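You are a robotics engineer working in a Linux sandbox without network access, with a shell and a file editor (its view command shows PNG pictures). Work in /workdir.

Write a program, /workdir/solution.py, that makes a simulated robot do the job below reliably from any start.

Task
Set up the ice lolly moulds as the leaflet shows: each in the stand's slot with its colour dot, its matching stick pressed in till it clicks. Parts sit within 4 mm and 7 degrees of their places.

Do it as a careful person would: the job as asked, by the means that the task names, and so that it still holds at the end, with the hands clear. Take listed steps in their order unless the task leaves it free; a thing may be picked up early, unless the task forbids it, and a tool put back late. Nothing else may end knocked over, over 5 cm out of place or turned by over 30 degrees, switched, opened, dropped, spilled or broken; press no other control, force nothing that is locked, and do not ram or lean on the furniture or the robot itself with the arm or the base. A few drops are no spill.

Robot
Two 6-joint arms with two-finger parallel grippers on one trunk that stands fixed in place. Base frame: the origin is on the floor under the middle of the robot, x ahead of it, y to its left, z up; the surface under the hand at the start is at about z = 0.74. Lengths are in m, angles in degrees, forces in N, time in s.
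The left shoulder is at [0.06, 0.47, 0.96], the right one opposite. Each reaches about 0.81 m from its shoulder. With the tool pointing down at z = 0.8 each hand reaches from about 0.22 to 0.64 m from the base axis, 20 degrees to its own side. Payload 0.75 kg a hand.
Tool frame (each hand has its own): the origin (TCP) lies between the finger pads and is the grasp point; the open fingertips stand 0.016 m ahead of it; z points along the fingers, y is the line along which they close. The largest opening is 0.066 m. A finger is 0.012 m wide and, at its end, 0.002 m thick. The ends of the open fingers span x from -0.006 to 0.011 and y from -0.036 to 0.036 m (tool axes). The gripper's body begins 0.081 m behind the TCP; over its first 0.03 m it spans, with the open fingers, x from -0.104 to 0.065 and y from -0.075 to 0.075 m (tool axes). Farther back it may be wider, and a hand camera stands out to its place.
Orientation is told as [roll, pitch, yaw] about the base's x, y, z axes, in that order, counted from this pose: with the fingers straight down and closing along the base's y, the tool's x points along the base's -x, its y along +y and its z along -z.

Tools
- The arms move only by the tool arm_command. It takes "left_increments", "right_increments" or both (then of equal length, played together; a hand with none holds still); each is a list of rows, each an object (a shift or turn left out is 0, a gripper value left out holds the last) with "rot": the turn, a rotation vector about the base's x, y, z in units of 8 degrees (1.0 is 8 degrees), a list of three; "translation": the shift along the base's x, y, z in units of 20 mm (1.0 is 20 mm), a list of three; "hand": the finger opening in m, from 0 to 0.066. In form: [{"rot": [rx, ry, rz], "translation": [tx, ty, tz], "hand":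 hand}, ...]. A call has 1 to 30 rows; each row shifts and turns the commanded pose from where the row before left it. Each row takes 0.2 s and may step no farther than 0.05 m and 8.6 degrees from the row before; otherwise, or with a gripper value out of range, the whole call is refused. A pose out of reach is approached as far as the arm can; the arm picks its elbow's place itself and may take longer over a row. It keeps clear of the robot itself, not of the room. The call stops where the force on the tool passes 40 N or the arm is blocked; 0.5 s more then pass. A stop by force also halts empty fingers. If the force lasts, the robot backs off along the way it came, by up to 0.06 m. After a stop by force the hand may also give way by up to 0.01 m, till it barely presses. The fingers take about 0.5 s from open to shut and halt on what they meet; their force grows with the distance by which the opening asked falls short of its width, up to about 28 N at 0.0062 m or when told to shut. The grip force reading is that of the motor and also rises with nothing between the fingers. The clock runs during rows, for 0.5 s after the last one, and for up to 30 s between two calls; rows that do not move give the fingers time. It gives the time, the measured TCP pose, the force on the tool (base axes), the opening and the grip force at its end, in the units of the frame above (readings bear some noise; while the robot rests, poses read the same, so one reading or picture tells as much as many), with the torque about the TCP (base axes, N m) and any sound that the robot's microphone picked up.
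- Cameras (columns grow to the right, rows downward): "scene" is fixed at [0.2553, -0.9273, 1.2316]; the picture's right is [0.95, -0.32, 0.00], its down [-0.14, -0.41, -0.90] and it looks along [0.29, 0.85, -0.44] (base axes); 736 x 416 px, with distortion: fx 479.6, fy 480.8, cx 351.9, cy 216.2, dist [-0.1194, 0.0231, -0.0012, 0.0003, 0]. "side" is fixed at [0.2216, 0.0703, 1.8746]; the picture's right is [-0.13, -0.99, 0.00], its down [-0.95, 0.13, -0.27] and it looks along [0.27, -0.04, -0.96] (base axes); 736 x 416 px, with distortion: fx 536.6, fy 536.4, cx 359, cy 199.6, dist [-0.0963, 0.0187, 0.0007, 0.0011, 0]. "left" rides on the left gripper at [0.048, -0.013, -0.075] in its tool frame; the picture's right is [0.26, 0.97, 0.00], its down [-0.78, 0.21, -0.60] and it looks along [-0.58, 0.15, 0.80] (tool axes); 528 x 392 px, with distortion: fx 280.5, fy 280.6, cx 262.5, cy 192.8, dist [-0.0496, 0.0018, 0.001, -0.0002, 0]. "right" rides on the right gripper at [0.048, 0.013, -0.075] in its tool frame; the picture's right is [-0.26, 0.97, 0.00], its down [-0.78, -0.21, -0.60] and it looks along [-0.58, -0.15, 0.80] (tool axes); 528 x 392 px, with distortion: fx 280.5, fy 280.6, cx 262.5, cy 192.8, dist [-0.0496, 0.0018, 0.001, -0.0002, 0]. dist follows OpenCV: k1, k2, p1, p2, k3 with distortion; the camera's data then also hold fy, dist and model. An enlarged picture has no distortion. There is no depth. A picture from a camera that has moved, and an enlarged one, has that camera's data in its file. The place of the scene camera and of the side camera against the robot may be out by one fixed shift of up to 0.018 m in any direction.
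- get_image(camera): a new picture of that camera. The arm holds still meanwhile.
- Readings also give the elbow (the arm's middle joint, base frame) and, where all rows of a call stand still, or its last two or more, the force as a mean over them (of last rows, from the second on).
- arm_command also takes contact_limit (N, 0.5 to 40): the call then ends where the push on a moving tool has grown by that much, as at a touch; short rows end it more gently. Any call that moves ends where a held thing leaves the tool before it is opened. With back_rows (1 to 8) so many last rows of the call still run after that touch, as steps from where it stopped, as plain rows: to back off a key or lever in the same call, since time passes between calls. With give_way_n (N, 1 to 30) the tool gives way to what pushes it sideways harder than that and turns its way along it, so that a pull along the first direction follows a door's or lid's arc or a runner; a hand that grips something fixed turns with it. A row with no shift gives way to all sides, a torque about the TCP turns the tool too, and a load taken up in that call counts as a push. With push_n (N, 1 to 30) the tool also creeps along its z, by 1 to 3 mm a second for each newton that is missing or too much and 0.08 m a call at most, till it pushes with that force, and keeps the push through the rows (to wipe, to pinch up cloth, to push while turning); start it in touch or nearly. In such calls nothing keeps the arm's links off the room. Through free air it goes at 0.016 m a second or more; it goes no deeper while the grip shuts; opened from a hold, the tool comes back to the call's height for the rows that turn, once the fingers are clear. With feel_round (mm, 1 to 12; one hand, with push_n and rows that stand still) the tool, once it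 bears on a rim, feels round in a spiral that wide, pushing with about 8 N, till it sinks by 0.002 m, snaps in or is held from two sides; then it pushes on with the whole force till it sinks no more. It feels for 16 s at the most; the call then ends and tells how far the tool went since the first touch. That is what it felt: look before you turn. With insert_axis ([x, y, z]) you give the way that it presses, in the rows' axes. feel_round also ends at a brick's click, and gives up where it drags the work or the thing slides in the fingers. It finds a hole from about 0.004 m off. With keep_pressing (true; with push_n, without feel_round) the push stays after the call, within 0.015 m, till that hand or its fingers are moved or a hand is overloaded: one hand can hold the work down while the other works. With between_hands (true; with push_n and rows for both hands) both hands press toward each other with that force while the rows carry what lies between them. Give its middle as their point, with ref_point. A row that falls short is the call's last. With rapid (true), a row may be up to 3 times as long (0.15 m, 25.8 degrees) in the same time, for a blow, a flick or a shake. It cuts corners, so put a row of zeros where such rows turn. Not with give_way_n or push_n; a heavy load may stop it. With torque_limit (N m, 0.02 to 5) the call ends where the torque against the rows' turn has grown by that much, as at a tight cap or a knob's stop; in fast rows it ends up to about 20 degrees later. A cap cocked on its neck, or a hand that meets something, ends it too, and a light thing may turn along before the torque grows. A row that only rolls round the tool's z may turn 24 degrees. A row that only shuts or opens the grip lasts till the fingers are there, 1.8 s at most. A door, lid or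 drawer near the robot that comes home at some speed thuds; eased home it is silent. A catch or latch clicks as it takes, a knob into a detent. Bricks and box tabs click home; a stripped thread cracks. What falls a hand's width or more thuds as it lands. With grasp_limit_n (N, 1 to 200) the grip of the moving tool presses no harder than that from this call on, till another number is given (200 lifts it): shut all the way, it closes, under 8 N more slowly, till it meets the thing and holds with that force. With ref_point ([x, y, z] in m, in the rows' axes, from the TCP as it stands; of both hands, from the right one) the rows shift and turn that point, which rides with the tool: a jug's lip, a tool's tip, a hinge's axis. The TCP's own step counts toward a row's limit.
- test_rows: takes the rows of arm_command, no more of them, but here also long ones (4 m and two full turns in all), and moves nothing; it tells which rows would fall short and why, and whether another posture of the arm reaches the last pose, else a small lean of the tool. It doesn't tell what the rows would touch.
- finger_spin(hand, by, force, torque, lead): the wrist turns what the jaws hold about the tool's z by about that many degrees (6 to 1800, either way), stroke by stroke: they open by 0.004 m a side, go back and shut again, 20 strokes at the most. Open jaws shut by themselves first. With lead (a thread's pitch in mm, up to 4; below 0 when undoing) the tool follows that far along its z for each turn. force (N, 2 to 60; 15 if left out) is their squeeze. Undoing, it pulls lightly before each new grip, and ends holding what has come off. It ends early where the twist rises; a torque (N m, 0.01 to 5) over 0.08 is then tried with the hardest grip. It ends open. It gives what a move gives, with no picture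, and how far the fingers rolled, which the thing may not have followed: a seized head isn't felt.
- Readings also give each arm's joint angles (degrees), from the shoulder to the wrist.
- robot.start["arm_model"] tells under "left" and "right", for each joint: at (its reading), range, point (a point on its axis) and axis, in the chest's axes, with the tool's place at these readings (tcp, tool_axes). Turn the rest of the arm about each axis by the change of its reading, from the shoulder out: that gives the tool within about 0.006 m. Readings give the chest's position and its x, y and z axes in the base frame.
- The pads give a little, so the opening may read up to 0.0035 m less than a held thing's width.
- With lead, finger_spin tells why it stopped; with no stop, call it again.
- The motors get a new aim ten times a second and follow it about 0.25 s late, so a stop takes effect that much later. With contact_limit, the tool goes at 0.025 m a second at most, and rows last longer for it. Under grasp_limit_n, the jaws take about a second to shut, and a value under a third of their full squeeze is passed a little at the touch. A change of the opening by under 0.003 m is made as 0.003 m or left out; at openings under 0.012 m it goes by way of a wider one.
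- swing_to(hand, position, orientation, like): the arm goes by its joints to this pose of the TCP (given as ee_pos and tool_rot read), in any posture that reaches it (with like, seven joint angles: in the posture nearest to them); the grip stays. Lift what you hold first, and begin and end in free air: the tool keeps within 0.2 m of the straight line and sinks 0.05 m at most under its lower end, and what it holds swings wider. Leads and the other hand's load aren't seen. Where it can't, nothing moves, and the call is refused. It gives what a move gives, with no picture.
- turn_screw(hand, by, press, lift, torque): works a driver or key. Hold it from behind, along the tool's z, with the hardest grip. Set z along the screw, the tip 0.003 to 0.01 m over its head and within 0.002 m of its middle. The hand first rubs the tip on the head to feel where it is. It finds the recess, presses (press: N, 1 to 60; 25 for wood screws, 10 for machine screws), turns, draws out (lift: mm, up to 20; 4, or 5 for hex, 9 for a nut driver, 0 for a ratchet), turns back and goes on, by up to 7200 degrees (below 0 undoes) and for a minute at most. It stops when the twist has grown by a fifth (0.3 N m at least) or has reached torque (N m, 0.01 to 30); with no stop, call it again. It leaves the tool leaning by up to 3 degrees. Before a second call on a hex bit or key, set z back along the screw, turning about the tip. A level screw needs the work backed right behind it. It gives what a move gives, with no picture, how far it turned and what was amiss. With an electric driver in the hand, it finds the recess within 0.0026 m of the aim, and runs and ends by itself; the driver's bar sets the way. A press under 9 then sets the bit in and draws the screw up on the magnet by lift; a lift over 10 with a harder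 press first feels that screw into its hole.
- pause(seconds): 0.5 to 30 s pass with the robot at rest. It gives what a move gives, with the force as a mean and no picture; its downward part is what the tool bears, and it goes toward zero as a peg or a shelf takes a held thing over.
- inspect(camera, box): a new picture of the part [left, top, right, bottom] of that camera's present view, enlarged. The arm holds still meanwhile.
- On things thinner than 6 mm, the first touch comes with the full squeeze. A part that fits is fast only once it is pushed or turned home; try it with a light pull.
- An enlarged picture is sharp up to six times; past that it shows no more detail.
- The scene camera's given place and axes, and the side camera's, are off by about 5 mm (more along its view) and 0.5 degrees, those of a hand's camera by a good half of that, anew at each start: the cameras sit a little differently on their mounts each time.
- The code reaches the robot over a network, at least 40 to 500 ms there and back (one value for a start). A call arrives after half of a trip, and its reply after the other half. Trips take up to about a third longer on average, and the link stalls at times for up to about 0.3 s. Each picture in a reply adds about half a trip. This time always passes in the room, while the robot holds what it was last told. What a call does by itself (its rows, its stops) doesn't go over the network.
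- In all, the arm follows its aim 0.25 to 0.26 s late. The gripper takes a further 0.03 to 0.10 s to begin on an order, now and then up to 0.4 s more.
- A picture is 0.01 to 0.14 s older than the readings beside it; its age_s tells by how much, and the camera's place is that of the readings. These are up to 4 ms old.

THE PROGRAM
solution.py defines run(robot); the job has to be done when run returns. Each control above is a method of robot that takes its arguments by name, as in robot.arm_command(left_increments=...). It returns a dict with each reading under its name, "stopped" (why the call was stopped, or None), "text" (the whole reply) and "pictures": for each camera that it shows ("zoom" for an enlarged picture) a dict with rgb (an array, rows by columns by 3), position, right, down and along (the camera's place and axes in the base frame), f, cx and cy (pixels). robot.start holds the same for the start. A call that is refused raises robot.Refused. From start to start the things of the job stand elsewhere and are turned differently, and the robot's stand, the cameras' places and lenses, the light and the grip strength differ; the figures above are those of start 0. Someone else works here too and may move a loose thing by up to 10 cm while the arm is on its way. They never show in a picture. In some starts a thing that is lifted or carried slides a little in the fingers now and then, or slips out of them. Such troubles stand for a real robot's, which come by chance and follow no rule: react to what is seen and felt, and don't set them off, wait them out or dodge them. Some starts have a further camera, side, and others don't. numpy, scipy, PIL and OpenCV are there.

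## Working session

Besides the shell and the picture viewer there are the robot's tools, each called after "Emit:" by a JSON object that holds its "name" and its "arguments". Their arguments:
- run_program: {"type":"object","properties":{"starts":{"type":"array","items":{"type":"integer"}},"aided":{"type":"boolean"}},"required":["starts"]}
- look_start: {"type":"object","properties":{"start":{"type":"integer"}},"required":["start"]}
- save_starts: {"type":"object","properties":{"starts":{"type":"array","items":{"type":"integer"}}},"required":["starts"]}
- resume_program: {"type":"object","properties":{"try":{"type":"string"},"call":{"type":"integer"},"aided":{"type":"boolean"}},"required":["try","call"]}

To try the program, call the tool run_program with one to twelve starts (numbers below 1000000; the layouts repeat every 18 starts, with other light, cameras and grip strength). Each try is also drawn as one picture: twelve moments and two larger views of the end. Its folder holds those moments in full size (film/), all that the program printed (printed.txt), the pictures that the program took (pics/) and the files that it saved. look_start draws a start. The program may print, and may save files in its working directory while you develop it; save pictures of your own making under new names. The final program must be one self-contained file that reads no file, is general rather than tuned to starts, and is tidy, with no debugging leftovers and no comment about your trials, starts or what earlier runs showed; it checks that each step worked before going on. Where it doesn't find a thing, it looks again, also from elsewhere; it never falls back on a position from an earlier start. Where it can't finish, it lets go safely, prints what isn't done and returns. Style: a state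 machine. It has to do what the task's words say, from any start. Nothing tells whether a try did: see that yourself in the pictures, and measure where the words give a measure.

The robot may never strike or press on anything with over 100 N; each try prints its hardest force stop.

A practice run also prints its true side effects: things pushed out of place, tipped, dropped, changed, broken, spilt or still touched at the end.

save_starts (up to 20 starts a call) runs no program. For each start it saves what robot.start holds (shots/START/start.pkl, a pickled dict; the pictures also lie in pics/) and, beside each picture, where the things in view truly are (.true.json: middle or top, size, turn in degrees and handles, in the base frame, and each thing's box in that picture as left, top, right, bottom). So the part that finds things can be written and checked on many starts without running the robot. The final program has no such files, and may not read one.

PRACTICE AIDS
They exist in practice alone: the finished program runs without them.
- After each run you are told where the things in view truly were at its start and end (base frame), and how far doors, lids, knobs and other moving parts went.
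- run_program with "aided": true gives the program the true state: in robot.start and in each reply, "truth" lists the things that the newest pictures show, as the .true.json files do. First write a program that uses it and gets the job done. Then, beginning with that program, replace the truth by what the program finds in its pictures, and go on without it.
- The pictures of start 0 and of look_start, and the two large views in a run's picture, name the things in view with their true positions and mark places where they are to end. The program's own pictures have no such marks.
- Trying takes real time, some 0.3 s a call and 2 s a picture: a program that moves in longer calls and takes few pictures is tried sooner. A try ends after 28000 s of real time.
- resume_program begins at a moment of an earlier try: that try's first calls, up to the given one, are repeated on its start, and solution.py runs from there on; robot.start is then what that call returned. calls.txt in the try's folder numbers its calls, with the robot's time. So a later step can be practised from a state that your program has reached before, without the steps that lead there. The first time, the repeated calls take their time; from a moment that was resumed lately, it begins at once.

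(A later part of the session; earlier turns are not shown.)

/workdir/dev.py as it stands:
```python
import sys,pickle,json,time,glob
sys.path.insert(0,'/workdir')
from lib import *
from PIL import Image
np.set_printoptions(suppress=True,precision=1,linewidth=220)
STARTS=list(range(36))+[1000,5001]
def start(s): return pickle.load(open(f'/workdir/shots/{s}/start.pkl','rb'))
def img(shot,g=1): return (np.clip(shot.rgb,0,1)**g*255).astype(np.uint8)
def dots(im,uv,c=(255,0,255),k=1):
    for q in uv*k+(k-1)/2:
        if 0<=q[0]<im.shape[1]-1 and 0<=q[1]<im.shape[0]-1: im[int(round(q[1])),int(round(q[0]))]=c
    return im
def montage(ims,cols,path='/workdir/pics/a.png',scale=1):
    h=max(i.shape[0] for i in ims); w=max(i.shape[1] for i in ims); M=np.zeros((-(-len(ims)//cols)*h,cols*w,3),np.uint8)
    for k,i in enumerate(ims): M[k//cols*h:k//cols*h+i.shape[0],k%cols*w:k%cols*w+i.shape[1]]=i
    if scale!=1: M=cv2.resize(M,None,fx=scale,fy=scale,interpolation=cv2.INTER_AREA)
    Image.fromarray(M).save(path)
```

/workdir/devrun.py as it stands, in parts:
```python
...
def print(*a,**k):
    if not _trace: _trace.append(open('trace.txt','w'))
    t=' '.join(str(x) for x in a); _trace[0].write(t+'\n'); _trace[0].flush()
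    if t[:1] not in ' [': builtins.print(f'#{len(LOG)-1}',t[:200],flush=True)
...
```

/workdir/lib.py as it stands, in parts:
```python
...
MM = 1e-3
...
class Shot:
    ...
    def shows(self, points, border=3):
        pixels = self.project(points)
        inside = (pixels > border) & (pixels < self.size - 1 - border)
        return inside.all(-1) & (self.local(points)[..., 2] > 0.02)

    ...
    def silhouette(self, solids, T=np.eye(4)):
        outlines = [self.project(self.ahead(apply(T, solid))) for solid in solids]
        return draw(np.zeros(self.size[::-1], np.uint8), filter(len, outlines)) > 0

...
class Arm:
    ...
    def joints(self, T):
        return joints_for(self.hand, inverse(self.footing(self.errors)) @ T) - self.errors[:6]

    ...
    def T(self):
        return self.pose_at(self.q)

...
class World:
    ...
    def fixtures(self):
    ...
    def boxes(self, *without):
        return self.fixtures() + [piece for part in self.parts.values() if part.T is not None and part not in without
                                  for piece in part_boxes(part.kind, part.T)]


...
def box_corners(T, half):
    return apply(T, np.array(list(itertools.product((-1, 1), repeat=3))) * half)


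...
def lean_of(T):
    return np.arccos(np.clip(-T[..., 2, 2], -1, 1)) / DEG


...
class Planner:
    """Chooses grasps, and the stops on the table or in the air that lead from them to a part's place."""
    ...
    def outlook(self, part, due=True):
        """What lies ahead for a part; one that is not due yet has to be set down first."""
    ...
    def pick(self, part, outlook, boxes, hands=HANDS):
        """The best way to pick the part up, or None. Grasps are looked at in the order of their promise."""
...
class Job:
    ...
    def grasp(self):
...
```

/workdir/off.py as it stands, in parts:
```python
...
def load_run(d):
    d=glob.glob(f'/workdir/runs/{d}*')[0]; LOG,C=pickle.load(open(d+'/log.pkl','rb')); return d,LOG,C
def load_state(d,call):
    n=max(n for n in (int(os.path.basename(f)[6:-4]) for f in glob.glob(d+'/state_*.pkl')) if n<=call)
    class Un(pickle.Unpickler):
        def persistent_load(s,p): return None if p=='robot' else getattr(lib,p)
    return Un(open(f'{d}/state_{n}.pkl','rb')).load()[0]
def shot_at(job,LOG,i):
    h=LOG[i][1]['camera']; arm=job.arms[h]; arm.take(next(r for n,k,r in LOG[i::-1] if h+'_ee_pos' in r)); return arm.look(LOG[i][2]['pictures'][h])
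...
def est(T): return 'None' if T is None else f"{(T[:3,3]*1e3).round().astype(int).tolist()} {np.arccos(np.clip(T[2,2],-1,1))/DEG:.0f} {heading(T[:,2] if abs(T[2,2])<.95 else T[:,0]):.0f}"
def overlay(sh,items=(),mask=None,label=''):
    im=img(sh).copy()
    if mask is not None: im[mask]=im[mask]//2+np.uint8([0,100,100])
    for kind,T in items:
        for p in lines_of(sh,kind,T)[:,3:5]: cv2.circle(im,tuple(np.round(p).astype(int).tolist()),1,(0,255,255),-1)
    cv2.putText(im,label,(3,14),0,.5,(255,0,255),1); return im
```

Emit:
{"name": "run_program", "arguments": {"starts": [4,7,8,9,10,11], "aided": true}}

```text
start 4: the program ran to its end; ended at 1274 s after 717 calls; force stops 0; side effects: none; picture: runs/027_start4/film.png
truly, at the start (base frame, m): lolly stand middle [0.495, -0.05, 0.762], turned -90.0 degrees; red lolly mould middle [0.689, 0.254, 0.754], turned -27.0 degrees; orange lolly mould middle [0.593, 0.41, 0.777], turned 156.0 degrees; yellow lolly mould middle [0.555, 0.176, 0.785], turned -144.0 degrees; green lolly mould middle [0.545, 0.416, 0.762], turned -20.0 degrees; blue lolly mould middle [0.368, 0.158, 0.754], turned -159.0 degrees; purple lolly mould middle [0.372, 0.327, 0.754], turned -39.0 degrees; red lolly stick middle [0.399, -0.175, 0.76], turned -61.0 degrees; orange lolly stick middle [0.614, -0.128, 0.76], turned -9.0 degrees; yellow lolly stick middle [0.402, -0.273, 0.76], turned 127.0 degrees; green lolly stick middle [0.465, -0.503, 0.76], turned 155.0 degrees; blue lolly stick middle [0.618, -0.395, 0.768], turned -165.0 degrees; purple lolly stick middle [0.674, -0.339, 0.759], turned -165.0 degrees; grey drainer middle [0.545, -0.35, 0.771], turned -90.0 degrees
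truly, at the end (base frame, m): lolly stand middle [0.496, -0.051, 0.762], turned -90.0 degrees; red lolly mould middle [0.497, 0.026, 0.784], turned 90.0 degrees; orange lolly mould middle [0.497, -0.181, 0.784], turned 91.0 degrees; yellow lolly mould middle [0.495, -0.078, 0.784], turned -90.0 degrees; green lolly mould middle [0.496, 0.079, 0.784], turned -90.0 degrees; blue lolly mould middle [0.497, -0.025, 0.784], turned 90.0 degrees; purple lolly mould middle [0.497, -0.128, 0.784], turned 90.0 degrees; red lolly stick middle [0.497, 0.026, 0.817], turned 90.0 degrees; orange lolly stick middle [0.497, -0.181, 0.817], turned 92.0 degrees; yellow lolly stick middle [0.495, -0.078, 0.817], turned -90.0 degrees; green lolly stick middle [0.496, 0.079, 0.817], turned -89.0 degrees; blue lolly stick middle [0.497, -0.025, 0.817], turned -90.0 degrees; purple lolly stick middle [0.497, -0.128, 0.817], turned -90.0 degrees; grey drainer middle [0.545, -0.35, 0.771], turned -90.0 degrees; white cake box right side middle [0.368, 0.599, 0.741], turned to -0.0 degrees (shut 90.0, open 0.0); white cake box right front ear middle [0.261, 0.599, 0.741], turned to -0.0 degrees (shut 90.0, open 0.0)
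truly, parts that move: white cake box right lid wing turns from 90 (shut) to 0 (open) degrees: 0 at the start, 0 to 0 on the way, 0 at the end; white cake box right back ear turns from 90 (shut) to 0 (open) degrees: 0 at the start, 0 to 0 on the way, 0 at the end; white cake box right side turns from 90 (shut) to 0 (open) degrees: -0 at the start, -0 to -0 on the way, -0 at the end; white cake box right front ear turns from 90 (shut) to 0 (open) degrees: -0 at the start, -0 to -0 on the way, -0 at the end; white cake box lid turns from 90 (shut) to 0 (open) degrees: 0 at the start, 0 to 0 on the way, 0 at the end
#556 purple stick, grasp: stopped in row 5 (left hand): the held thing left the tool; the commanded pose is now the measured one
#717 All six moulds and sticks are in place.
#717 END 1115s gm 0/0 rm 1/0 bm 1/0 ym 1/0 pm 1/0 om 1/0 gs 0/0 rs 1/0 bs 1/0 ys 1/0 ps 1/0 os 1/0

start 7: the program ran to its end; ended at 1063 s after 604 calls; force stops 0; side effects: none; picture: runs/027_start7/film.png
truly, at the start (base frame, m): lolly stand middle [0.494, 0.046, 0.762], turned -88.0 degrees; red lolly mould middle [0.615, 0.585, 0.777], turned -120.0 degrees; orange lolly mould middle [0.606, 0.342, 0.785], turned -124.0 degrees; yellow lolly mould middle [0.38, 0.459, 0.777], turned -48.0 degrees; green lolly mould middle [0.646, 0.511, 0.754], turned 83.0 degrees; blue lolly mould middle [0.55, 0.254, 0.785], turned 96.0 degrees; purple lolly mould middle [0.386, 0.28, 0.754], turned 0.0 degrees; red lolly stick middle [0.638, -0.294, 0.768], turned -121.0 degrees; orange lolly stick middle [0.421, -0.19, 0.76], turned 174.0 degrees; yellow lolly stick middle [0.421, -0.302, 0.76], turned 163.0 degrees; green lolly stick middle [0.595, -0.096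, 0.759], turned -80.0 degrees; blue lolly stick middle [0.558, -0.383, 0.764], turned -158.0 degrees; purple lolly stick middle [0.578, 0.032, 0.76], turned 151.0 degrees; square white board middle [0.545, 0.35, 0.744], turned -90.0 degrees; grey drainer middle [0.545, -0.25, 0.771], turned -90.0 degrees; white cake box right back ear middle [0.473, 0.7, 0.741], turned to 0.0 degrees (shut 90.0, open 0.0)
truly, at the end (base frame, m): lolly stand middle [0.492, 0.045, 0.762], turned -87.0 degrees; red lolly mould middle [0.49, 0.122, 0.784], turned 92.0 degrees; orange lolly mould middle [0.499, -0.085, 0.784], turned -88.0 degrees; yellow lolly mould middle [0.494, 0.018, 0.784], turned -87.0 degrees; green lolly mould middle [0.487, 0.174, 0.784], turned -87.0 degrees; blue lolly mould middle [0.491, 0.071, 0.784], turned 92.0 degrees; purple lolly mould middle [0.496, -0.033, 0.784], turned 93.0 degrees; red lolly stick middle [0.49, 0.122, 0.817], turned 92.0 degrees; orange lolly stick middle [0.499, -0.085, 0.817], turned -87.0 degrees; yellow lolly stick middle [0.494, 0.018, 0.817], turned -88.0 degrees; green lolly stick middle [0.487, 0.174, 0.817], turned -88.0 degrees; blue lolly stick middle [0.491, 0.071, 0.817], turned 92.0 degrees; purple lolly stick middle [0.496, -0.033, 0.817], turned -88.0 degrees; folded orange t-shirt middle [0.505, -0.524, 0.771], turned -89.0 degrees; folded grey t-shirt middle [0.515, -0.52, 0.75], turned -91.0 degrees; square white board middle [0.545, 0.35, 0.744], turned -90.0 degrees
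truly, parts that move: white cake box right back ear turns from 90 (shut) to 0 (open) degrees: 0 at the start, 0 to 0 on the way, 0 at the end; white cake box right side turns from 90 (shut) to 0 (open) degrees: -0 at the start, -0 to -0 on the way, -0 at the end; white cake box right front ear turns from 90 (shut) to 0 (open) degrees: -0 at the start, -0 to -0 on the way, -0 at the end; white cake box right lid wing turns from 90 (shut) to 0 (open) degrees: 0 at the start, 0 to 0 on the way, 0 at the end; white cake box lid turns from 90 (shut) to 0 (open) degrees: 0 at the start, 0 to 0 on the way, 0 at the end
#604 All six moulds and sticks are in place.
#604 END 961s gm 2/0 rm 2/0 bm 0/0 ym 1/0 pm 0/0 om 0/0 gs 2/0 rs 2/0 bs 1/0 ys 1/0 ps 1/0 os 1/0

start 8: the program ran to its end; ended at 1001 s after 602 calls; force stops 0; side effects: none; picture: runs/027_start8/film.png
truly, at the start (base frame, m): lolly stand middle [0.48, 0.098, 0.762], turned -88.0 degrees; red lolly mould middle [0.517, 0.617, 0.777], turned 89.0 degrees; orange lolly mould middle [0.592, 0.599, 0.777], turned -7.0 degrees; yellow lolly mould middle [0.585, 0.416, 0.785], turned -24.0 degrees; green lolly mould middle [0.579, 0.256, 0.777], turned -152.0 degrees; blue lolly mould middle [0.701, 0.402, 0.754], turned 35.0 degrees; purple lolly mould middle [0.461, 0.314, 0.785], turned -155.0 degrees; red lolly stick middle [0.649, -0.213, 0.768], turned -95.0 degrees; orange lolly stick middle [0.58, -0.053, 0.76], turned 159.0 degrees; yellow lolly stick middle [0.58, -0.357, 0.76], turned 139.0 degrees; green lolly stick middle [0.409, -0.178, 0.764], turned -106.0 degrees; blue lolly stick middle [0.565, 0.117, 0.76], turned 158.0 degrees; purple lolly stick middle [0.683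, -0.3, 0.76], turned -41.0 degrees; grey drainer middle [0.545, -0.2, 0.771], turned -90.0 degrees; folded orange t-shirt middle [0.505, -0.474, 0.771], turned -89.0 degrees; folded grey t-shirt middle [0.515, -0.47, 0.75], turned -91.0 degrees
truly, at the end (base frame, m): lolly stand middle [0.479, 0.097, 0.762], turned -88.0 degrees; red lolly mould middle [0.477, 0.175, 0.784], turned -88.0 degrees; orange lolly mould middle [0.485, -0.033, 0.784], turned -88.0 degrees; yellow lolly mould middle [0.481, 0.071, 0.784], turned -88.0 degrees; green lolly mould middle [0.475, 0.226, 0.784], turned -88.0 degrees; blue lolly mould middle [0.478, 0.123, 0.784], turned -88.0 degrees; purple lolly mould middle [0.482, 0.02, 0.784], turned 92.0 degrees; red lolly stick middle [0.477, 0.175, 0.817], turned 92.0 degrees; orange lolly stick middle [0.485, -0.033, 0.817], turned -89.0 degrees; yellow lolly stick middle [0.481, 0.071, 0.817], turned -88.0 degrees; green lolly stick middle [0.475, 0.226, 0.817], turned -88.0 degrees; blue lolly stick middle [0.478, 0.123, 0.817], turned -88.0 degrees; purple lolly stick middle [0.482, 0.02, 0.817], turned -88.0 degrees; folded orange t-shirt middle [0.498, -0.481, 0.771], turned -85.0 degrees; folded grey t-shirt middle [0.513, -0.472, 0.75], turned -90.0 degrees; square white board middle [0.545, 0.4, 0.744], turned -90.0 degrees
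truly, parts that move: white cake box right back ear turns from 90 (shut) to 0 (open) degrees: 0 at the start, 0 to 0 on the way, 0 at the end; white cake box right lid wing turns from 90 (shut) to 0 (open) degrees: 0 at the start, 0 to 0 on the way, 0 at the end; white cake box right side turns from 90 (shut) to 0 (open) degrees: -0 at the start, -0 to -0 on the way, -0 at the end
#247 orange mould, lower: it does not go down
#299 green stick, hand_over: it lies badly for the other hand
#602 All six moulds and sticks are in place.
#602 END 941s gm 1/0 rm 1/0 bm 0/0 ym 1/0 pm 1/0 om 1/0 gs 1/0 rs 1/0 bs 1/0 ys 1/0 ps 1/0 os 2/0

start 9: the program ran to its end; ended at 1187 s after 664 calls; force stops 0; side effects: none; picture: runs/027_start9/film.png
truly, at the start (base frame, m): lolly stand middle [0.486, -0.053, 0.762], turned -86.0 degrees; red lolly mould middle [0.475, 0.422, 0.777], turned 96.0 degrees; orange lolly mould middle [0.371, 0.352, 0.754], turned -17.0 degrees; yellow lolly mould middle [0.61, 0.257, 0.785], turned 106.0 degrees; green lolly mould middle [0.55, 0.318, 0.785], turned 119.0 degrees; blue lolly mould middle [0.374, 0.158, 0.777], turned -51.0 degrees; purple lolly mould middle [0.508, 0.204, 0.785], turned 128.0 degrees; red lolly stick middle [0.647, -0.453, 0.76], turned -84.0 degrees; orange lolly stick middle [0.374, -0.27, 0.764], turned -100.0 degrees; yellow lolly stick middle [0.636, -0.35, 0.759], turned -148.0 degrees; green lolly stick middle [0.375, -0.404, 0.759], turned -15.0 degrees; blue lolly stick middle [0.457, -0.487, 0.76], turned -39.0 degrees; purple lolly stick middle [0.612, -0.06, 0.76], turned -115.0 degrees; grey drainer middle [0.506, -0.348, 0.771], turned -91.0 degrees; square white board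 middle [0.545, 0.25, 0.744], turned -90.0 degrees; lolly leaflet middle [0.789, -0.041, 0.873], turned -89.0 degrees
truly, at the end (base frame, m): lolly stand middle [0.486, -0.053, 0.762], turned -85.0 degrees; red lolly mould middle [0.48, 0.024, 0.784], turned 95.0 degrees; orange lolly mould middle [0.497, -0.183, 0.784], turned -86.0 degrees; yellow lolly mould middle [0.489, -0.079, 0.784], turned 95.0 degrees; green lolly mould middle [0.477, 0.076, 0.784], turned 95.0 degrees; blue lolly mould middle [0.484, -0.027, 0.784], turned 94.0 degrees; purple lolly mould middle [0.493, -0.131, 0.784], turned 95.0 degrees; red lolly stick middle [0.48, 0.024, 0.817], turned 94.0 degrees; orange lolly stick middle [0.497, -0.183, 0.817], turned 94.0 degrees; yellow lolly stick middle [0.489, -0.079, 0.817], turned 95.0 degrees; green lolly stick middle [0.477, 0.076, 0.817], turned -85.0 degrees; blue lolly stick middle [0.484, -0.027, 0.817], turned -86.0 degrees; purple lolly stick middle [0.493, -0.131, 0.817], turned 94.0 degrees; grey drainer middle [0.506, -0.348, 0.771], turned -91.0 degrees; white cake box right side middle [0.368, 0.599, 0.741], turned to -0.0 degrees (shut 90.0, open 0.0); white cake box right front ear middle [0.261, 0.599, 0.741], turned to -0.0 degrees (shut 90.0, open 0.0)
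truly, parts that move: white cake box right side turns from 90 (shut) to 0 (open) degrees: -0 at the start, -0 to -0 on the way, -0 at the end; white cake box right front ear turns from 90 (shut) to 0 (open) degrees: -0 at the start, -0 to -0 on the way, -0 at the end; white cake box right back ear turns from 90 (shut) to 0 (open) degrees: 0 at the start, 0 to 0 on the way, 0 at the end; white cake box right lid wing turns from 90 (shut) to 0 (open) degrees: 0 at the start, 0 to 0 on the way, 0 at the end
#433 yellow stick, approach: it does not lie as expected
#664 All six moulds and sticks are in place.
#664 END 1051s gm 2/0 rm 1/0 bm 0/0 ym 1/0 pm 0/0 om 1/0 gs 2/0 rs 1/0 bs 1/0 ys 1/0 ps 1/0 os 1/0

start 10: the program ran to its end; ended at 1003 s after 605 calls; force stops 0; side effects: none; picture: runs/027_start10/film.png
truly, at the start (base frame, m): lolly stand middle [0.46, 0.049, 0.762], turned -87.0 degrees; red lolly mould middle [0.608, 0.522, 0.777], turned 144.0 degrees; orange lolly mould middle [0.469, 0.501, 0.754], turned 143.0 degrees; yellow lolly mould middle [0.346, 0.239, 0.777], turned -17.0 degrees; green lolly mould middle [0.605, 0.358, 0.785], turned -127.0 degrees; blue lolly mould middle [0.379, 0.293, 0.754], turned -38.0 degrees; purple lolly mould middle [0.646, 0.204, 0.777], turned 162.0 degrees; red lolly stick middle [0.44, -0.192, 0.768], turned -72.0 degrees; orange lolly stick middle [0.683, -0.311, 0.76], turned -58.0 degrees; yellow lolly stick middle [0.617, -0.072, 0.76], turned -38.0 degrees; green lolly stick middle [0.387, -0.087, 0.759], turned 36.0 degrees; blue lolly stick middle [0.442, -0.379, 0.759], turned 107.0 degrees; purple lolly stick middle [0.518, -0.393, 0.76], turned 166.0 degrees; grey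 drainer middle [0.526, -0.247, 0.771], turned -87.0 degrees
truly, at the end (base frame, m): lolly stand middle [0.46, 0.05, 0.762], turned -87.0 degrees; red lolly mould middle [0.456, 0.128, 0.784], turned 93.0 degrees; orange lolly mould middle [0.467, -0.08, 0.784], turned -87.0 degrees; yellow lolly mould middle [0.46, 0.024, 0.784], turned -87.0 degrees; green lolly mould middle [0.454, 0.18, 0.784], turned -87.0 degrees; blue lolly mould middle [0.458, 0.076, 0.784], turned 93.0 degrees; purple lolly mould middle [0.463, -0.028, 0.784], turned 93.0 degrees; red lolly stick middle [0.456, 0.128, 0.817], turned 92.0 degrees; orange lolly stick middle [0.467, -0.08, 0.817], turned 93.0 degrees; yellow lolly stick middle [0.46, 0.024, 0.817], turned 93.0 degrees; green lolly stick middle [0.454, 0.18, 0.817], turned 92.0 degrees; blue lolly stick middle [0.458, 0.076, 0.817], turned 92.0 degrees; purple lolly stick middle [0.463, -0.028, 0.817], turned -87.0 degrees; folded orange t-shirt middle [0.501, -0.524, 0.771], turned -86.0 degrees; folded grey t-shirt middle [0.513, -0.517, 0.75], turned -88.0 degrees; square white board middle [0.545, 0.35, 0.744], turned -90.0 degrees
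truly, parts that move: white cake box right side turns from 90 (shut) to 0 (open) degrees: -0 at the start, -0 to -0 on the way, -0 at the end; white cake box right front ear turns from 90 (shut) to 0 (open) degrees: -0 at the start, -0 to -0 on the way, -0 at the end; white cake box right lid wing turns from 90 (shut) to 0 (open) degrees: 0 at the start, 0 to 0 on the way, 0 at the end; white cake box right back ear turns from 90 (shut) to 0 (open) degrees: 0 at the start, 0 to 0 on the way, 0 at the end
#452 purple stick, aim: the left arm cannot reach there
#605 All six moulds and sticks are in place.
#605 END 935s gm 1/0 rm 0/0 bm 1/0 ym 1/0 pm 1/0 om 0/0 gs 1/0 rs 1/0 bs 1/0 ys 1/0 ps 1/0 os 1/0

start 11: the program ran to its end; ended at 1345 s after 748 calls; force stops 0; side effects: none; picture: runs/027_start11/film.png
truly, at the start (base frame, m): lolly stand middle [0.47, -0.045, 0.762], turned -91.0 degrees; red lolly mould middle [0.34, 0.273, 0.777], turned 139.0 degrees; orange lolly mould middle [0.469, 0.228, 0.785], turned 166.0 degrees; yellow lolly mould middle [0.499, 0.351, 0.785], turned 139.0 degrees; green lolly mould middle [0.78, 0.233, 0.777], turned -131.0 degrees; blue lolly mould middle [0.605, 0.112, 0.777], turned -90.0 degrees; purple lolly mould middle [0.703, 0.338, 0.777], turned 170.0 degrees; red lolly stick middle [0.36, -0.364, 0.76], turned -164.0 degrees; orange lolly stick middle [0.374, -0.222, 0.76], turned 16.0 degrees; yellow lolly stick middle [0.648, -0.284, 0.764], turned 66.0 degrees; green lolly stick middle [0.597, -0.482, 0.76], turned -129.0 degrees; blue lolly stick middle [0.554, -0.182, 0.76], turned 66.0 degrees; purple lolly stick middle [0.64, -0.382, 0.759], turned 179.0 degrees; square white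 board middle [0.536, 0.269, 0.744], turned -86.0 degrees; grey drainer middle [0.513, -0.346, 0.771], turned -91.0 degrees
truly, at the end (base frame, m): lolly stand middle [0.47, -0.045, 0.762], turned -91.0 degrees; red lolly mould middle [0.471, 0.032, 0.784], turned -91.0 degrees; orange lolly mould middle [0.467, -0.174, 0.784], turned 88.0 degrees; yellow lolly mould middle [0.469, -0.071, 0.784], turned 89.0 degrees; green lolly mould middle [0.78, 0.233, 0.777], turned -131.0 degrees; blue lolly mould middle [0.471, -0.019, 0.784], turned -92.0 degrees; purple lolly mould middle [0.468, -0.122, 0.784], turned 89.0 degrees; red lolly stick middle [0.471, 0.032, 0.817], turned 90.0 degrees; orange lolly stick middle [0.467, -0.174, 0.817], turned 88.0 degrees; yellow lolly stick middle [0.469, -0.071, 0.817], turned 89.0 degrees; green lolly stick middle [0.597, -0.482, 0.76], turned -129.0 degrees; blue lolly stick middle [0.471, -0.019, 0.817], turned -91.0 degrees; purple lolly stick middle [0.468, -0.122, 0.817], turned 88.0 degrees; grey drainer middle [0.513, -0.346, 0.771], turned -91.0 degrees; white cake box right side middle [0.368, 0.599, 0.741], turned to -0.0 degrees (shut 90.0, open 0.0); white cake box right front ear middle [0.261, 0.599, 0.741], turned to -0.0 degrees (shut 90.0, open 0.0)
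truly, parts that move: white cake box right lid wing turns from 90 (shut) to 0 (open) degrees: 0 at the start, 0 to 0 on the way, 0 at the end; white cake box right side turns from 90 (shut) to 0 (open) degrees: -0 at the start, -0 to -0 on the way, -0 at the end; white cake box right front ear turns from 90 (shut) to 0 (open) degrees: -0 at the start, -0 to -0 on the way, -0 at the end; white cake box right back ear turns from 90 (shut) to 0 (open) degrees: 0 at the start, 0 to 0 on the way, 0 at the end
#100 green mould, choose: there is no way to take it
#138 green mould, choose: there is no way to take it
#176 green mould, choose: there is no way to take it
#214 green mould, choose: there is no way to take it
#252 green mould, choose: there is no way to take it
#290 green mould, choose: there is no way to take it
#328 green mould, choose: there is no way to take it
#748 Not done: green mould, green stick
#748 END 1177s gm 342/0 rm 1/0 bm 1/0 ym 1/0 pm 1/0 om 1/0 gs 583/109 rs 1/0 bs 1/0 ys 1/0 ps 1/0 os 1/0
```

```bash
cd /workdir; grep -E 'green mould' runs/027_start11/trace.txt | cut -c1-200 | head -5; cat > t42.py <<'EOF'
from off import *
d,LOG,C=load_run(sys.argv[1]); job=load_state(d,int(sys.argv[2])); w=job.world; p=w.parts[sys.argv[3],sys.argv[4]]; P=Planner(w,job.arms)
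print(est(p.T),'leaflet',est(w.leaflet),[(est(T),(h*1e3).round()) for T,h in w.heaps]); o=P.outlook(p)
for name,b in (('all',w.boxes(p)),('fixtures',w.fixtures()),('no leaflet',w.fixtures()[:-1]+w.boxes(p)[len(w.fixtures()):]),('none',[])):
    r=P.pick(p,o,b); print(name,r and f"{r.arm.hand} {r.grasp.feature} c{r.cost:.1f} g{r.grasp.cost:.1f} wl{lean_of(r.T):.0f} w{r.grasp.width/MM:.0f} {r.arm.joints(r.T)}")
ims=[]
for i in range(1,50):
    if LOG[i][0]=='get_image':
        s=shot_at(job,LOG,i)
        if s.shows(p.T[:3,3],20): ims.append(overlay(s,[(p.kind,p.T)],s.silhouette([box_corners(*w.fixtures()[-1])]),str(i)))
montage(ims[:3],3)
EOF
python t42.py 027_start11 60 mould green
```

```text
green mould, choose: there is no way to take it
[101 251s] choose after green mould None true [780, 233, 777] 0 -131
     study green mould [787. 227. 778.] True [788, 226, 779] 0 47 true [780, 233, 777] 0 -131 # 138
[138 304s] choose after green mould [788, 226, 779] 0 47 true [780, 233, 777] 0 -131
green mould, choose: there is no way to take it
[788, 227, 778] 0 48 leaflet [700, -102, 740] 0 4 [('[832, -659, 761] 0 45', array([41., 40., 21.])), ('[734, -573, 761] 0 86', array([72., 50., 21.])), ('[503, -626, 761] 0 4', array([109.,  99.,  21.]))]
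all None
fixtures None
no leaflet None
none None
```

View /workdir/pics/a.png

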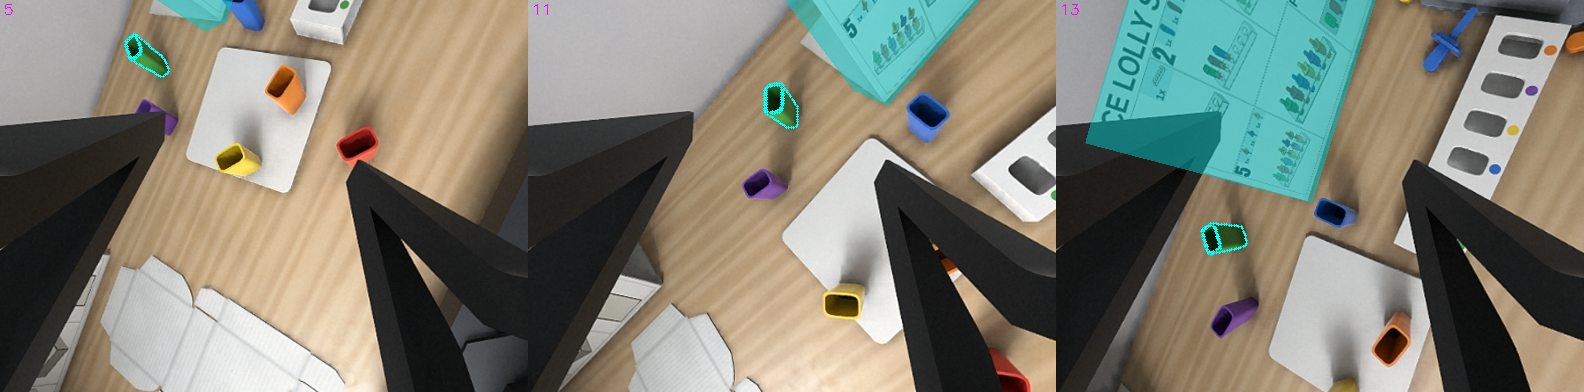

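```bash
cd /workdir && wc -l parts/*.py && cat parts/70_planner.py
```

```text
    18 parts/00_head.py
    82 parts/10_geometry.py
    90 parts/20_arm_model.py
    63 parts/30_shapes.py
   413 parts/40_vision.py
   221 parts/50_arm.py
   198 parts/60_world.py
   256 parts/65_finding.py
   310 parts/70_planner.py
   116 parts/75_travel.py
   223 parts/80_scout.py
   396 parts/90_job.py
  2386 total


# ---------------------------------------------------------------- grasps and plans

STANDOFF = 0.05
MOVE_COST = 8.0
HOPELESS = 6 * MOVE_COST
PLAY = 0.014
SEAT_PLAY = 0.008
# Height above its place at which a part is just clear of what it goes into.
ENTRY = {"mould": 0.052, "stick": 0.060}
# Name, height along the part, how far the pinch may lie off that height, width, thickness (mm) and cost.
FEATURES = {"mould": (("top", 23, 7, 46, 30.5, 0), ("middle", 0, 12, 44, 28, 0.5)),
            "stick": (("handle", 27, 8, 22, 10, 0), ("blade", -29, 11, 10.5, 3, 0), ("flange", 7, 0, 51.6, 35.6, 2))}


@dataclass
class Grasp:
    """Where the tool is in the part's frame and what it pinches; one grasp or a stack of them."""
    T: np.ndarray
    feature: np.ndarray
    width: np.ndarray
    cost: np.ndarray

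    def __getitem__(self, which):
        return Grasp(self.T[which], self.feature[which], self.width[which], self.cost[which])

    def opening(self, play=PLAY):
        return np.minimum(self.width + play, WIDE_OPEN)

    def fits(self, kind, gap):
        return clearance(placed(self.T, hand_balls("left", self.opening(0.008))), part_boxes(kind, np.eye(4)), -1) > gap


def grasp_grid(kind, slides, azimuths, skews, leans):
    """Pinches of each feature, slid along it, turned about it, skewed against it and leaning from its axis."""
    feature, slide, azimuth, skew, lean, roll = np.meshgrid(range(len(FEATURES[kind])), slides, azimuths, skews, leans,
                                                            (0, 180), indexing="ij")
    name, height, slack, long, short, cost = (np.array(column)[feature] for column in zip(*FEATURES[kind]))
    R = about(2, azimuth) @ about(0, skew) @ aim(0, lean, roll)
    across = np.abs(R[..., 1])
    width = ((short * across[..., 0]) ** 1.25 + (long * across[..., 1]) ** 1.25) ** 0.8 + 12 * across[..., 2]
    cost = cost + np.abs(slide) + np.abs(wrapped(4 * azimuth)) / 50 + np.abs(skew) / 5
    grasps = Grasp(pose(R, ((height + slide * slack) * MM)[..., None] * UP - R @ PINCH), name, width * MM, cost)
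    return grasps[(width < 57) & ((slack > 0) | (slide == 0))]


def grasp_of(arm):
    """The grasp in which the arm holds its part, as a stack of one."""
    T = inverse(arm.in_hand)
    pinched = apply(T, PINCH[None])[0, 2] / MM
    feature = min(FEATURES[arm.held.kind], key=lambda feature: abs(pinched - feature[1]) - feature[2])[0]
    return Grasp(T[None], np.array([feature]), np.array([arm.opening + 0.001]), np.zeros(1))


@dataclass
class Reach:
    """A tool pose at which an arm takes a part, and the direction from which it comes there."""
    cost: float
    arm: Arm
    grasp: Grasp
    T: np.ndarray
    away: np.ndarray
    opening: float

    def off(self, distance=STANDOFF):
        return shifted(self.T, distance * self.away)


@dataclass
class Outlook:
    """Costs still to come for a part: per hand and square grasp while it is held, and per stop on the table."""
    holding: dict
    stops: np.ndarray
    lying: np.ndarray


def backed(T, distance=STANDOFF):
    return shifted(T, -distance * T[..., :3, 2])


def lean_of(T):
    return np.arccos(np.clip(-T[..., 2, 2], -1, 1)) / DEG


def strain(q):
    """Cost of a posture: it grows near the ends of the joints' travel and is infinite beyond them."""
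    low, high = np.array([-100, -60, 26, -155, 8, -171]), np.array([130, 66, 150, 155, 121, 171])
    room = np.minimum(q - low, high - q) / [20, 8, 14, 40, 16, 18]
    cost = 3 * np.square(np.maximum(1 - room, 0)).sum(-1) + 0.4 * np.square(q[..., 5] / 180)
    return np.where((room > 0).all(-1), cost, np.inf)


def crowding(gap, least=0.001):
    return np.where(gap > least, 6 * np.square(np.maximum(1 - gap / 0.010, 0)), np.inf)


def hold_costs(arm, tools, openings, boxes, floor=TABLE, least=0.001, away=None, lift=0.03, slide=None):
    """Cost of having the open fingers at each tool pose and of coming and going there."""
    shape, tools = tools.shape[:-2], tools.reshape(-1, 4, 4)
    openings = np.broadcast_to(openings, shape).ravel()
    away = -tools[:, :3, 2] if away is None else np.broadcast_to(away, (len(tools), 3))
    costs = np.where(lean_of(tools) < 76, np.square(lean_of(tools) / 60), np.inf)
    for shift in (0 * away, STANDOFF * away, 0 * away + lift * UP):
        able = np.isfinite(costs)
        costs[able] += strain(arm.joints(shifted(tools[able], shift[able]))) / 2
    if slide is not None:
        able = np.isfinite(costs)
        costs[able] += np.minimum(strain(arm.joints(shifted(tools[able], slide + lift * UP))), MOVE_COST)
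    gaps = np.full(len(costs), np.inf)
    for distance in (0, 0.02, STANDOFF):
        able = np.isfinite(costs) & (gaps > least)
        there = placed(shifted(tools[able], distance * away[able]), hand_balls(arm.hand, openings[able]))
        gaps[able] = np.minimum(gaps[able], clearance(there, boxes, floor - 0.004, 0.01))
    return (costs + crowding(gaps, least)).reshape(shape)


def tools_for(poses, grasps):
    """Tool poses [pose, half turn of the part, grasp]."""
    return poses[:, None, None] @ HALF_TURN[:, None] @ grasps.T


def length_of(way):
    return np.linalg.norm(np.diff(way, axis=0, prepend=0), axis=1).sum()


# Ways to take a part away, as marks: shift (mm), turn about the vertical and outward lean (degrees).
STRAIGHT_UP = [np.array([(x, y, 60, 0, 0)]) for x, y, _ in [np.zeros(3), *circle(12, 8)]]
WAYS_OUT = sorted(STRAIGHT_UP + [np.array([(0, 0, 5, 0, 0), (x, y, rise, turn, lean), (x, y, 55, turn, lean)])
                                 for radius in (12, 25, 40, 55, 75) for x, y, _ in circle(radius, 12)
                                 for rise, lean in ((5, 0), (10, 0), (16, 12), (24, 24))
                                 for turn in (0, 30, -30, 60, -60)], key=length_of)


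def best_of(costs):
    return np.unravel_index(np.argmin(costs), costs.shape)


class Planner:
    """Chooses grasps, and the stops on the table or in the air that lead from them to a part's place."""

    def __init__(self, world, arms):
        self.world, self.arms = world, arms
        self.square, self.skewed, self.nearest = {}, {}, {}
        for kind in SOLIDS:
            square = grasp_grid(kind, [0], (0, 90), [0], range(0, 171, 10))
            square = square[square.fits(kind, 0.0025)]
            skewed = grasp_grid(kind, (0, -1, 1), np.arange(0, 180, 7.5), range(-30, 31, 10), range(0, 171, 5))
            turns = (HALF_TURN[:, None] @ square.T)[..., :3, :3].reshape(2, -1, 9).astype(np.float32)
            likeness = (turns @ skewed.T[:, :3, :3].reshape(-1, 9).T.astype(np.float32)).max(0)
            self.nearest[kind] = np.where(square.feature[:, None] == skewed.feature, likeness, -9).argmax(0)
            self.square[kind], self.skewed[kind] = square, skewed
        sticks = self.square["stick"]
        self.takes = sticks[(sticks.feature == "handle") & (lean_of(sticks.T) < 46)]
        turns = about(2, np.arange(0, 360, 30))[:, None, None] @ about(1, np.arange(15, 180, 25))[:, None] @ about(
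            2, np.arange(0, 180, 30))
        places = np.array(list(itertools.product((0.31, 0.37), (-0.08, 0, 0.08), (0.87, 0.93))))
        self.meetings = pose(turns.reshape(-1, 1, 3, 3), places).reshape(-1, 4, 4)
        self.taking = {hand: self.air_costs(arm, self.takes) for hand, arm in arms.items()}
        self.passing = {hand: np.array([self.pass_costs(arm, sticks[[k]]).min((0, 1, 2))
                                        for k in np.flatnonzero(sticks.feature == "blade")])
                        for hand, arm in arms.items()}

    def air_costs(self, arm, grasps):
        """Costs [meeting, half turn, grasp] of holding a stick at the meeting poses."""
        tools = tools_for(self.meetings, grasps)
        costs = np.where(lean_of(tools) < 100, 10 * (tools[..., 2, 3] - 0.83), np.inf)
        for way in (tools, backed(tools, 0.08)):
            able = np.isfinite(costs)
            costs[able] += strain(arm.joints(way[able])) / 2
            able = np.isfinite(costs)
            body = placed(way[able], SHUT_HANDS[arm.hand][~IN_FINGER])
            costs[able] += crowding(clearance(body, [BENCH], TABLE + 0.02) / 2)
        return costs

    def pass_costs(self, giver, grasp):
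        """Costs [meeting, giver's half turn, taker's half turn, take] of handing a stick to the other arm."""
        taker = OTHER[giver.hand]
        giving = placed(HALF_TURN[:, None] @ grasp.T, hand_balls(giver.hand, grasp.opening()))
        near = crowding(gap_between(giving, placed(self.takes.T, hand_balls(taker, self.takes.opening()))) / 2.5)
        return self.air_costs(giver, grasp)[..., None] + self.taking[taker][:, None] + near[[[0, 1], [1, 0]]]

    def lay_costs(self, arm, part, poses, grasps, play=PLAY, lift=0.03):
        """Costs [pose, half turn, grasp] of taking or leaving the part at these poses."""
        return hold_costs(arm, tools_for(poses, grasps), grasps.opening(play), self.world.boxes(part),
                          lift=lift) + grasps.cost / 2

    def seat_costs(self, arm, part, grasps):
        """Costs [half turn, grasp] of putting the part in its place."""
        costs = self.lay_costs(arm, part, self.world.goal(part)[None], grasps, SEAT_PLAY, ENTRY[part.kind])[0]
        if part.kind == "stick":
            leans = lean_of(grasps.T)
            costs += np.where((grasps.feature == "handle") & (leans < 59), np.square(leans / 25), np.inf)
        return costs

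    def onward_costs(self, giver, part):
        """For each take, the cost of seating a stick that the other arm has taken from this one."""
        return self.seat_costs(self.arms[OTHER[giver.hand]], part, self.takes).min(0)

    def finish_costs(self, arm, part):
        """For each square grasp, the cost of finishing the part without setting it down."""
        grasps = self.square[part.kind]
        costs = self.seat_costs(arm, part, grasps).min(0)
        if part.kind == "stick":
            costs[grasps.feature == "blade"] = (self.passing[arm.hand] + self.onward_costs(arm, part)).min(1)
        return costs

    def stops(self, part):
        """Poses at which the part could be set down on the free table in front."""
        places = np.array(list(itertools.product((0.27, 0.32, 0.37), np.linspace(-0.28, 0.28, 9), [0])))
        turns = [about(2, np.arange(0, 360, 30)) @ RESTS[part.kind]["flat"]]
        if part.kind == "mould":
            turns.append(about(2, np.arange(0, 180, 15)))
        poses = resting(part.kind, np.vstack(turns)[:, None], places).reshape(-1, 4, 4)
        return poses[clearance(placed(poses, part_balls(part.kind)), self.world.boxes(part), 0) > 0.02]

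    def outlook(self, part, due=True):
        """What lies ahead for a part; one that is not due yet has to be set down first."""
        stops = self.stops(part)
        finish = {hand: self.finish_costs(arm, part) for hand, arm in self.arms.items()}
        there = {hand: self.lay_costs(arm, part, stops, self.square[part.kind]).min(1)
                 for hand, arm in self.arms.items()}
        holding = finish
        for _ in range(4):
            lying = MOVE_COST + np.minimum(*[(there[hand] + holding[hand]).min(1) for hand in HANDS])
            laying = {hand: (there[hand] + lying[:, None]).min(0, initial=np.inf) for hand in HANDS}
            holding = {hand: np.minimum(finish[hand], laying[hand]) for hand in HANDS}
        return Outlook(holding if due else laying, stops, lying)

    def pick(self, part, outlook, boxes, hands=HANDS):
        """The best way to pick the part up, or None. Grasps are looked at in the order of their promise."""
        grasps, floor, best = self.skewed[part.kind], min(lowest(part.kind, part.T), TABLE + 0.008), None
        slide = self.world.escape(part)
        for arm in map(self.arms.get, hands):
            promise = grasps.cost + np.minimum(outlook.holding[arm.hand], HOPELESS)[self.nearest[part.kind]]
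            for batch in np.array_split(np.argsort(promise), len(promise) // 1500):
                if best and promise[batch[0]] >= best.cost:
                    break
                some = grasps[batch]
                tools = tools_for(part.T[None], some)[0]
                for away, play, surcharge in ((None, PLAY, 0), (UP, PLAY, 1), (None, 0.008, 2)):
                    costs = hold_costs(arm, tools, some.opening(play), boxes, floor, -0.006, away, slide=slide)
                    able = np.isfinite(costs).any(0)
                    costs[:, able] += np.where(some[able].fits(part.kind, 0.0005), 0, np.inf)
                    costs += promise[batch] + surcharge
                    turn, k = best_of(costs)
                    if costs[turn, k] < (best.cost if best else np.inf):
                        T = tools[turn, k]
                        best = Reach(costs[turn, k], arm, some[k], T, -T[:3, 2] if away is None else away,
                                     some[k].opening(play))
        return best

    def widest(self, arm, part, T, grasp):
        """The widest useful opening with which the fingers have room at the tool pose T."""
        openings = grasp.opening(np.array([0.03, 0.022, PLAY, SEAT_PLAY]))
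        gaps = clearance(placed(T, hand_balls(arm.hand, openings)), self.world.boxes(part), 0, 0.003)
        return openings[gaps.argmax()]

    def hemmed_in(self):
        """Loose sticks that will be much harder to get at once the stand is filled."""
        world, found = self.world, []
        for part in world.loose():
            if part.kind == "stick" and clearance(placed(part.T, part_balls("stick")), [world.stand_box()], 0, 1) < 0.13:
                filled = [piece for other in world.parts.values() if other is not part
                          for piece in part_boxes(other.kind, world.goal(other))]
                outlook = self.outlook(part)
                now, later = (self.pick(part, outlook, world.boxes(part) + more) for more in ([], filled))
                if now and (not later or later.cost > now.cost + MOVE_COST):
                    found.append(part)
        return found

    def meeting(self, giver):
        """The best free handover of the stick in the giver's hand: cost, giver's pose, take in the stick's frame."""
        part, grasp, taker = giver.held, grasp_of(giver), self.arms[OTHER[giver.hand]]
        costs, boxes = self.pass_costs(giver, grasp) + self.onward_costs(giver, part), self.world.boxes(part)
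        for index in np.argsort(costs, None)[:min(300, np.isfinite(costs).sum())]:
            meeting, given, taken, take = np.unravel_index(index, costs.shape)
            stick, take = self.meetings[meeting] @ HALF_TURN[given], HALF_TURN[given ^ taken] @ self.takes.T[take]
            giving, taking = (arm_balls(arm, arm.joints(backed(stick @ T, np.array([[0], [0.04], [0.08]]))), 0.03)
                              for arm, T in ((giver, grasp.T[0]), (taker, take)))
            if np.min([clearance(giving, boxes), clearance(taking, boxes), gap_between(giving, taking[2])]) > 0.015:
                return costs.flat[index], stick @ grasp.T[0], take
        return np.inf, None, None

    def way_out(self, arm):
        """Tool poses that bring the part just gripped clear of its surroundings, out from under them if need be."""
        T, boxes = arm.T, self.world.boxes(arm.held)
        ways = STRAIGHT_UP if (T @ arm.in_hand)[2, 2] > 0.9 else WAYS_OUT

        def tools_at(marks):
            outward = about(2, heading(T[:3, 3] - shoulder(arm.hand)))
            R = outward @ about(1, -marks[:, 4]) @ outward.T @ about(2, marks[:, 3]) @ T[:3, :3]
            return pose(R, T[:3, 3] + marks[:, :3] * MM)

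        def trouble(way):
            marks = np.vstack([np.zeros(5), way])
            along = np.r_[0, np.cumsum(np.linalg.norm(np.diff(marks, axis=0), axis=1))]
            gone = np.linspace(0, along[-1], int(along[-1] / 4))
            q = arm.joints(tools_at(np.stack([np.interp(gone, along, column) for column in marks.T], -1)))
            if not np.isfinite(strain(q[-1])) or np.isnan(q).any():
                return np.inf
            gaps = clearance(arm_balls(arm, q), boxes, 0, 0.008) / MM
            rubbing = np.maximum(np.minimum(gaps[0] + 0.4 * gone, 8) - gaps, 0)
            return 4 * rubbing.max() ** 2 + 30 * (rubbing.mean() + rubbing[-1])

        best = np.inf, ways[0]
        for way in ways:
            if length_of(way) < best[0]:
                best = min(best, (length_of(way) + trouble(way), way), key=lambda option: option[0])
        return tools_at(best[1])
```

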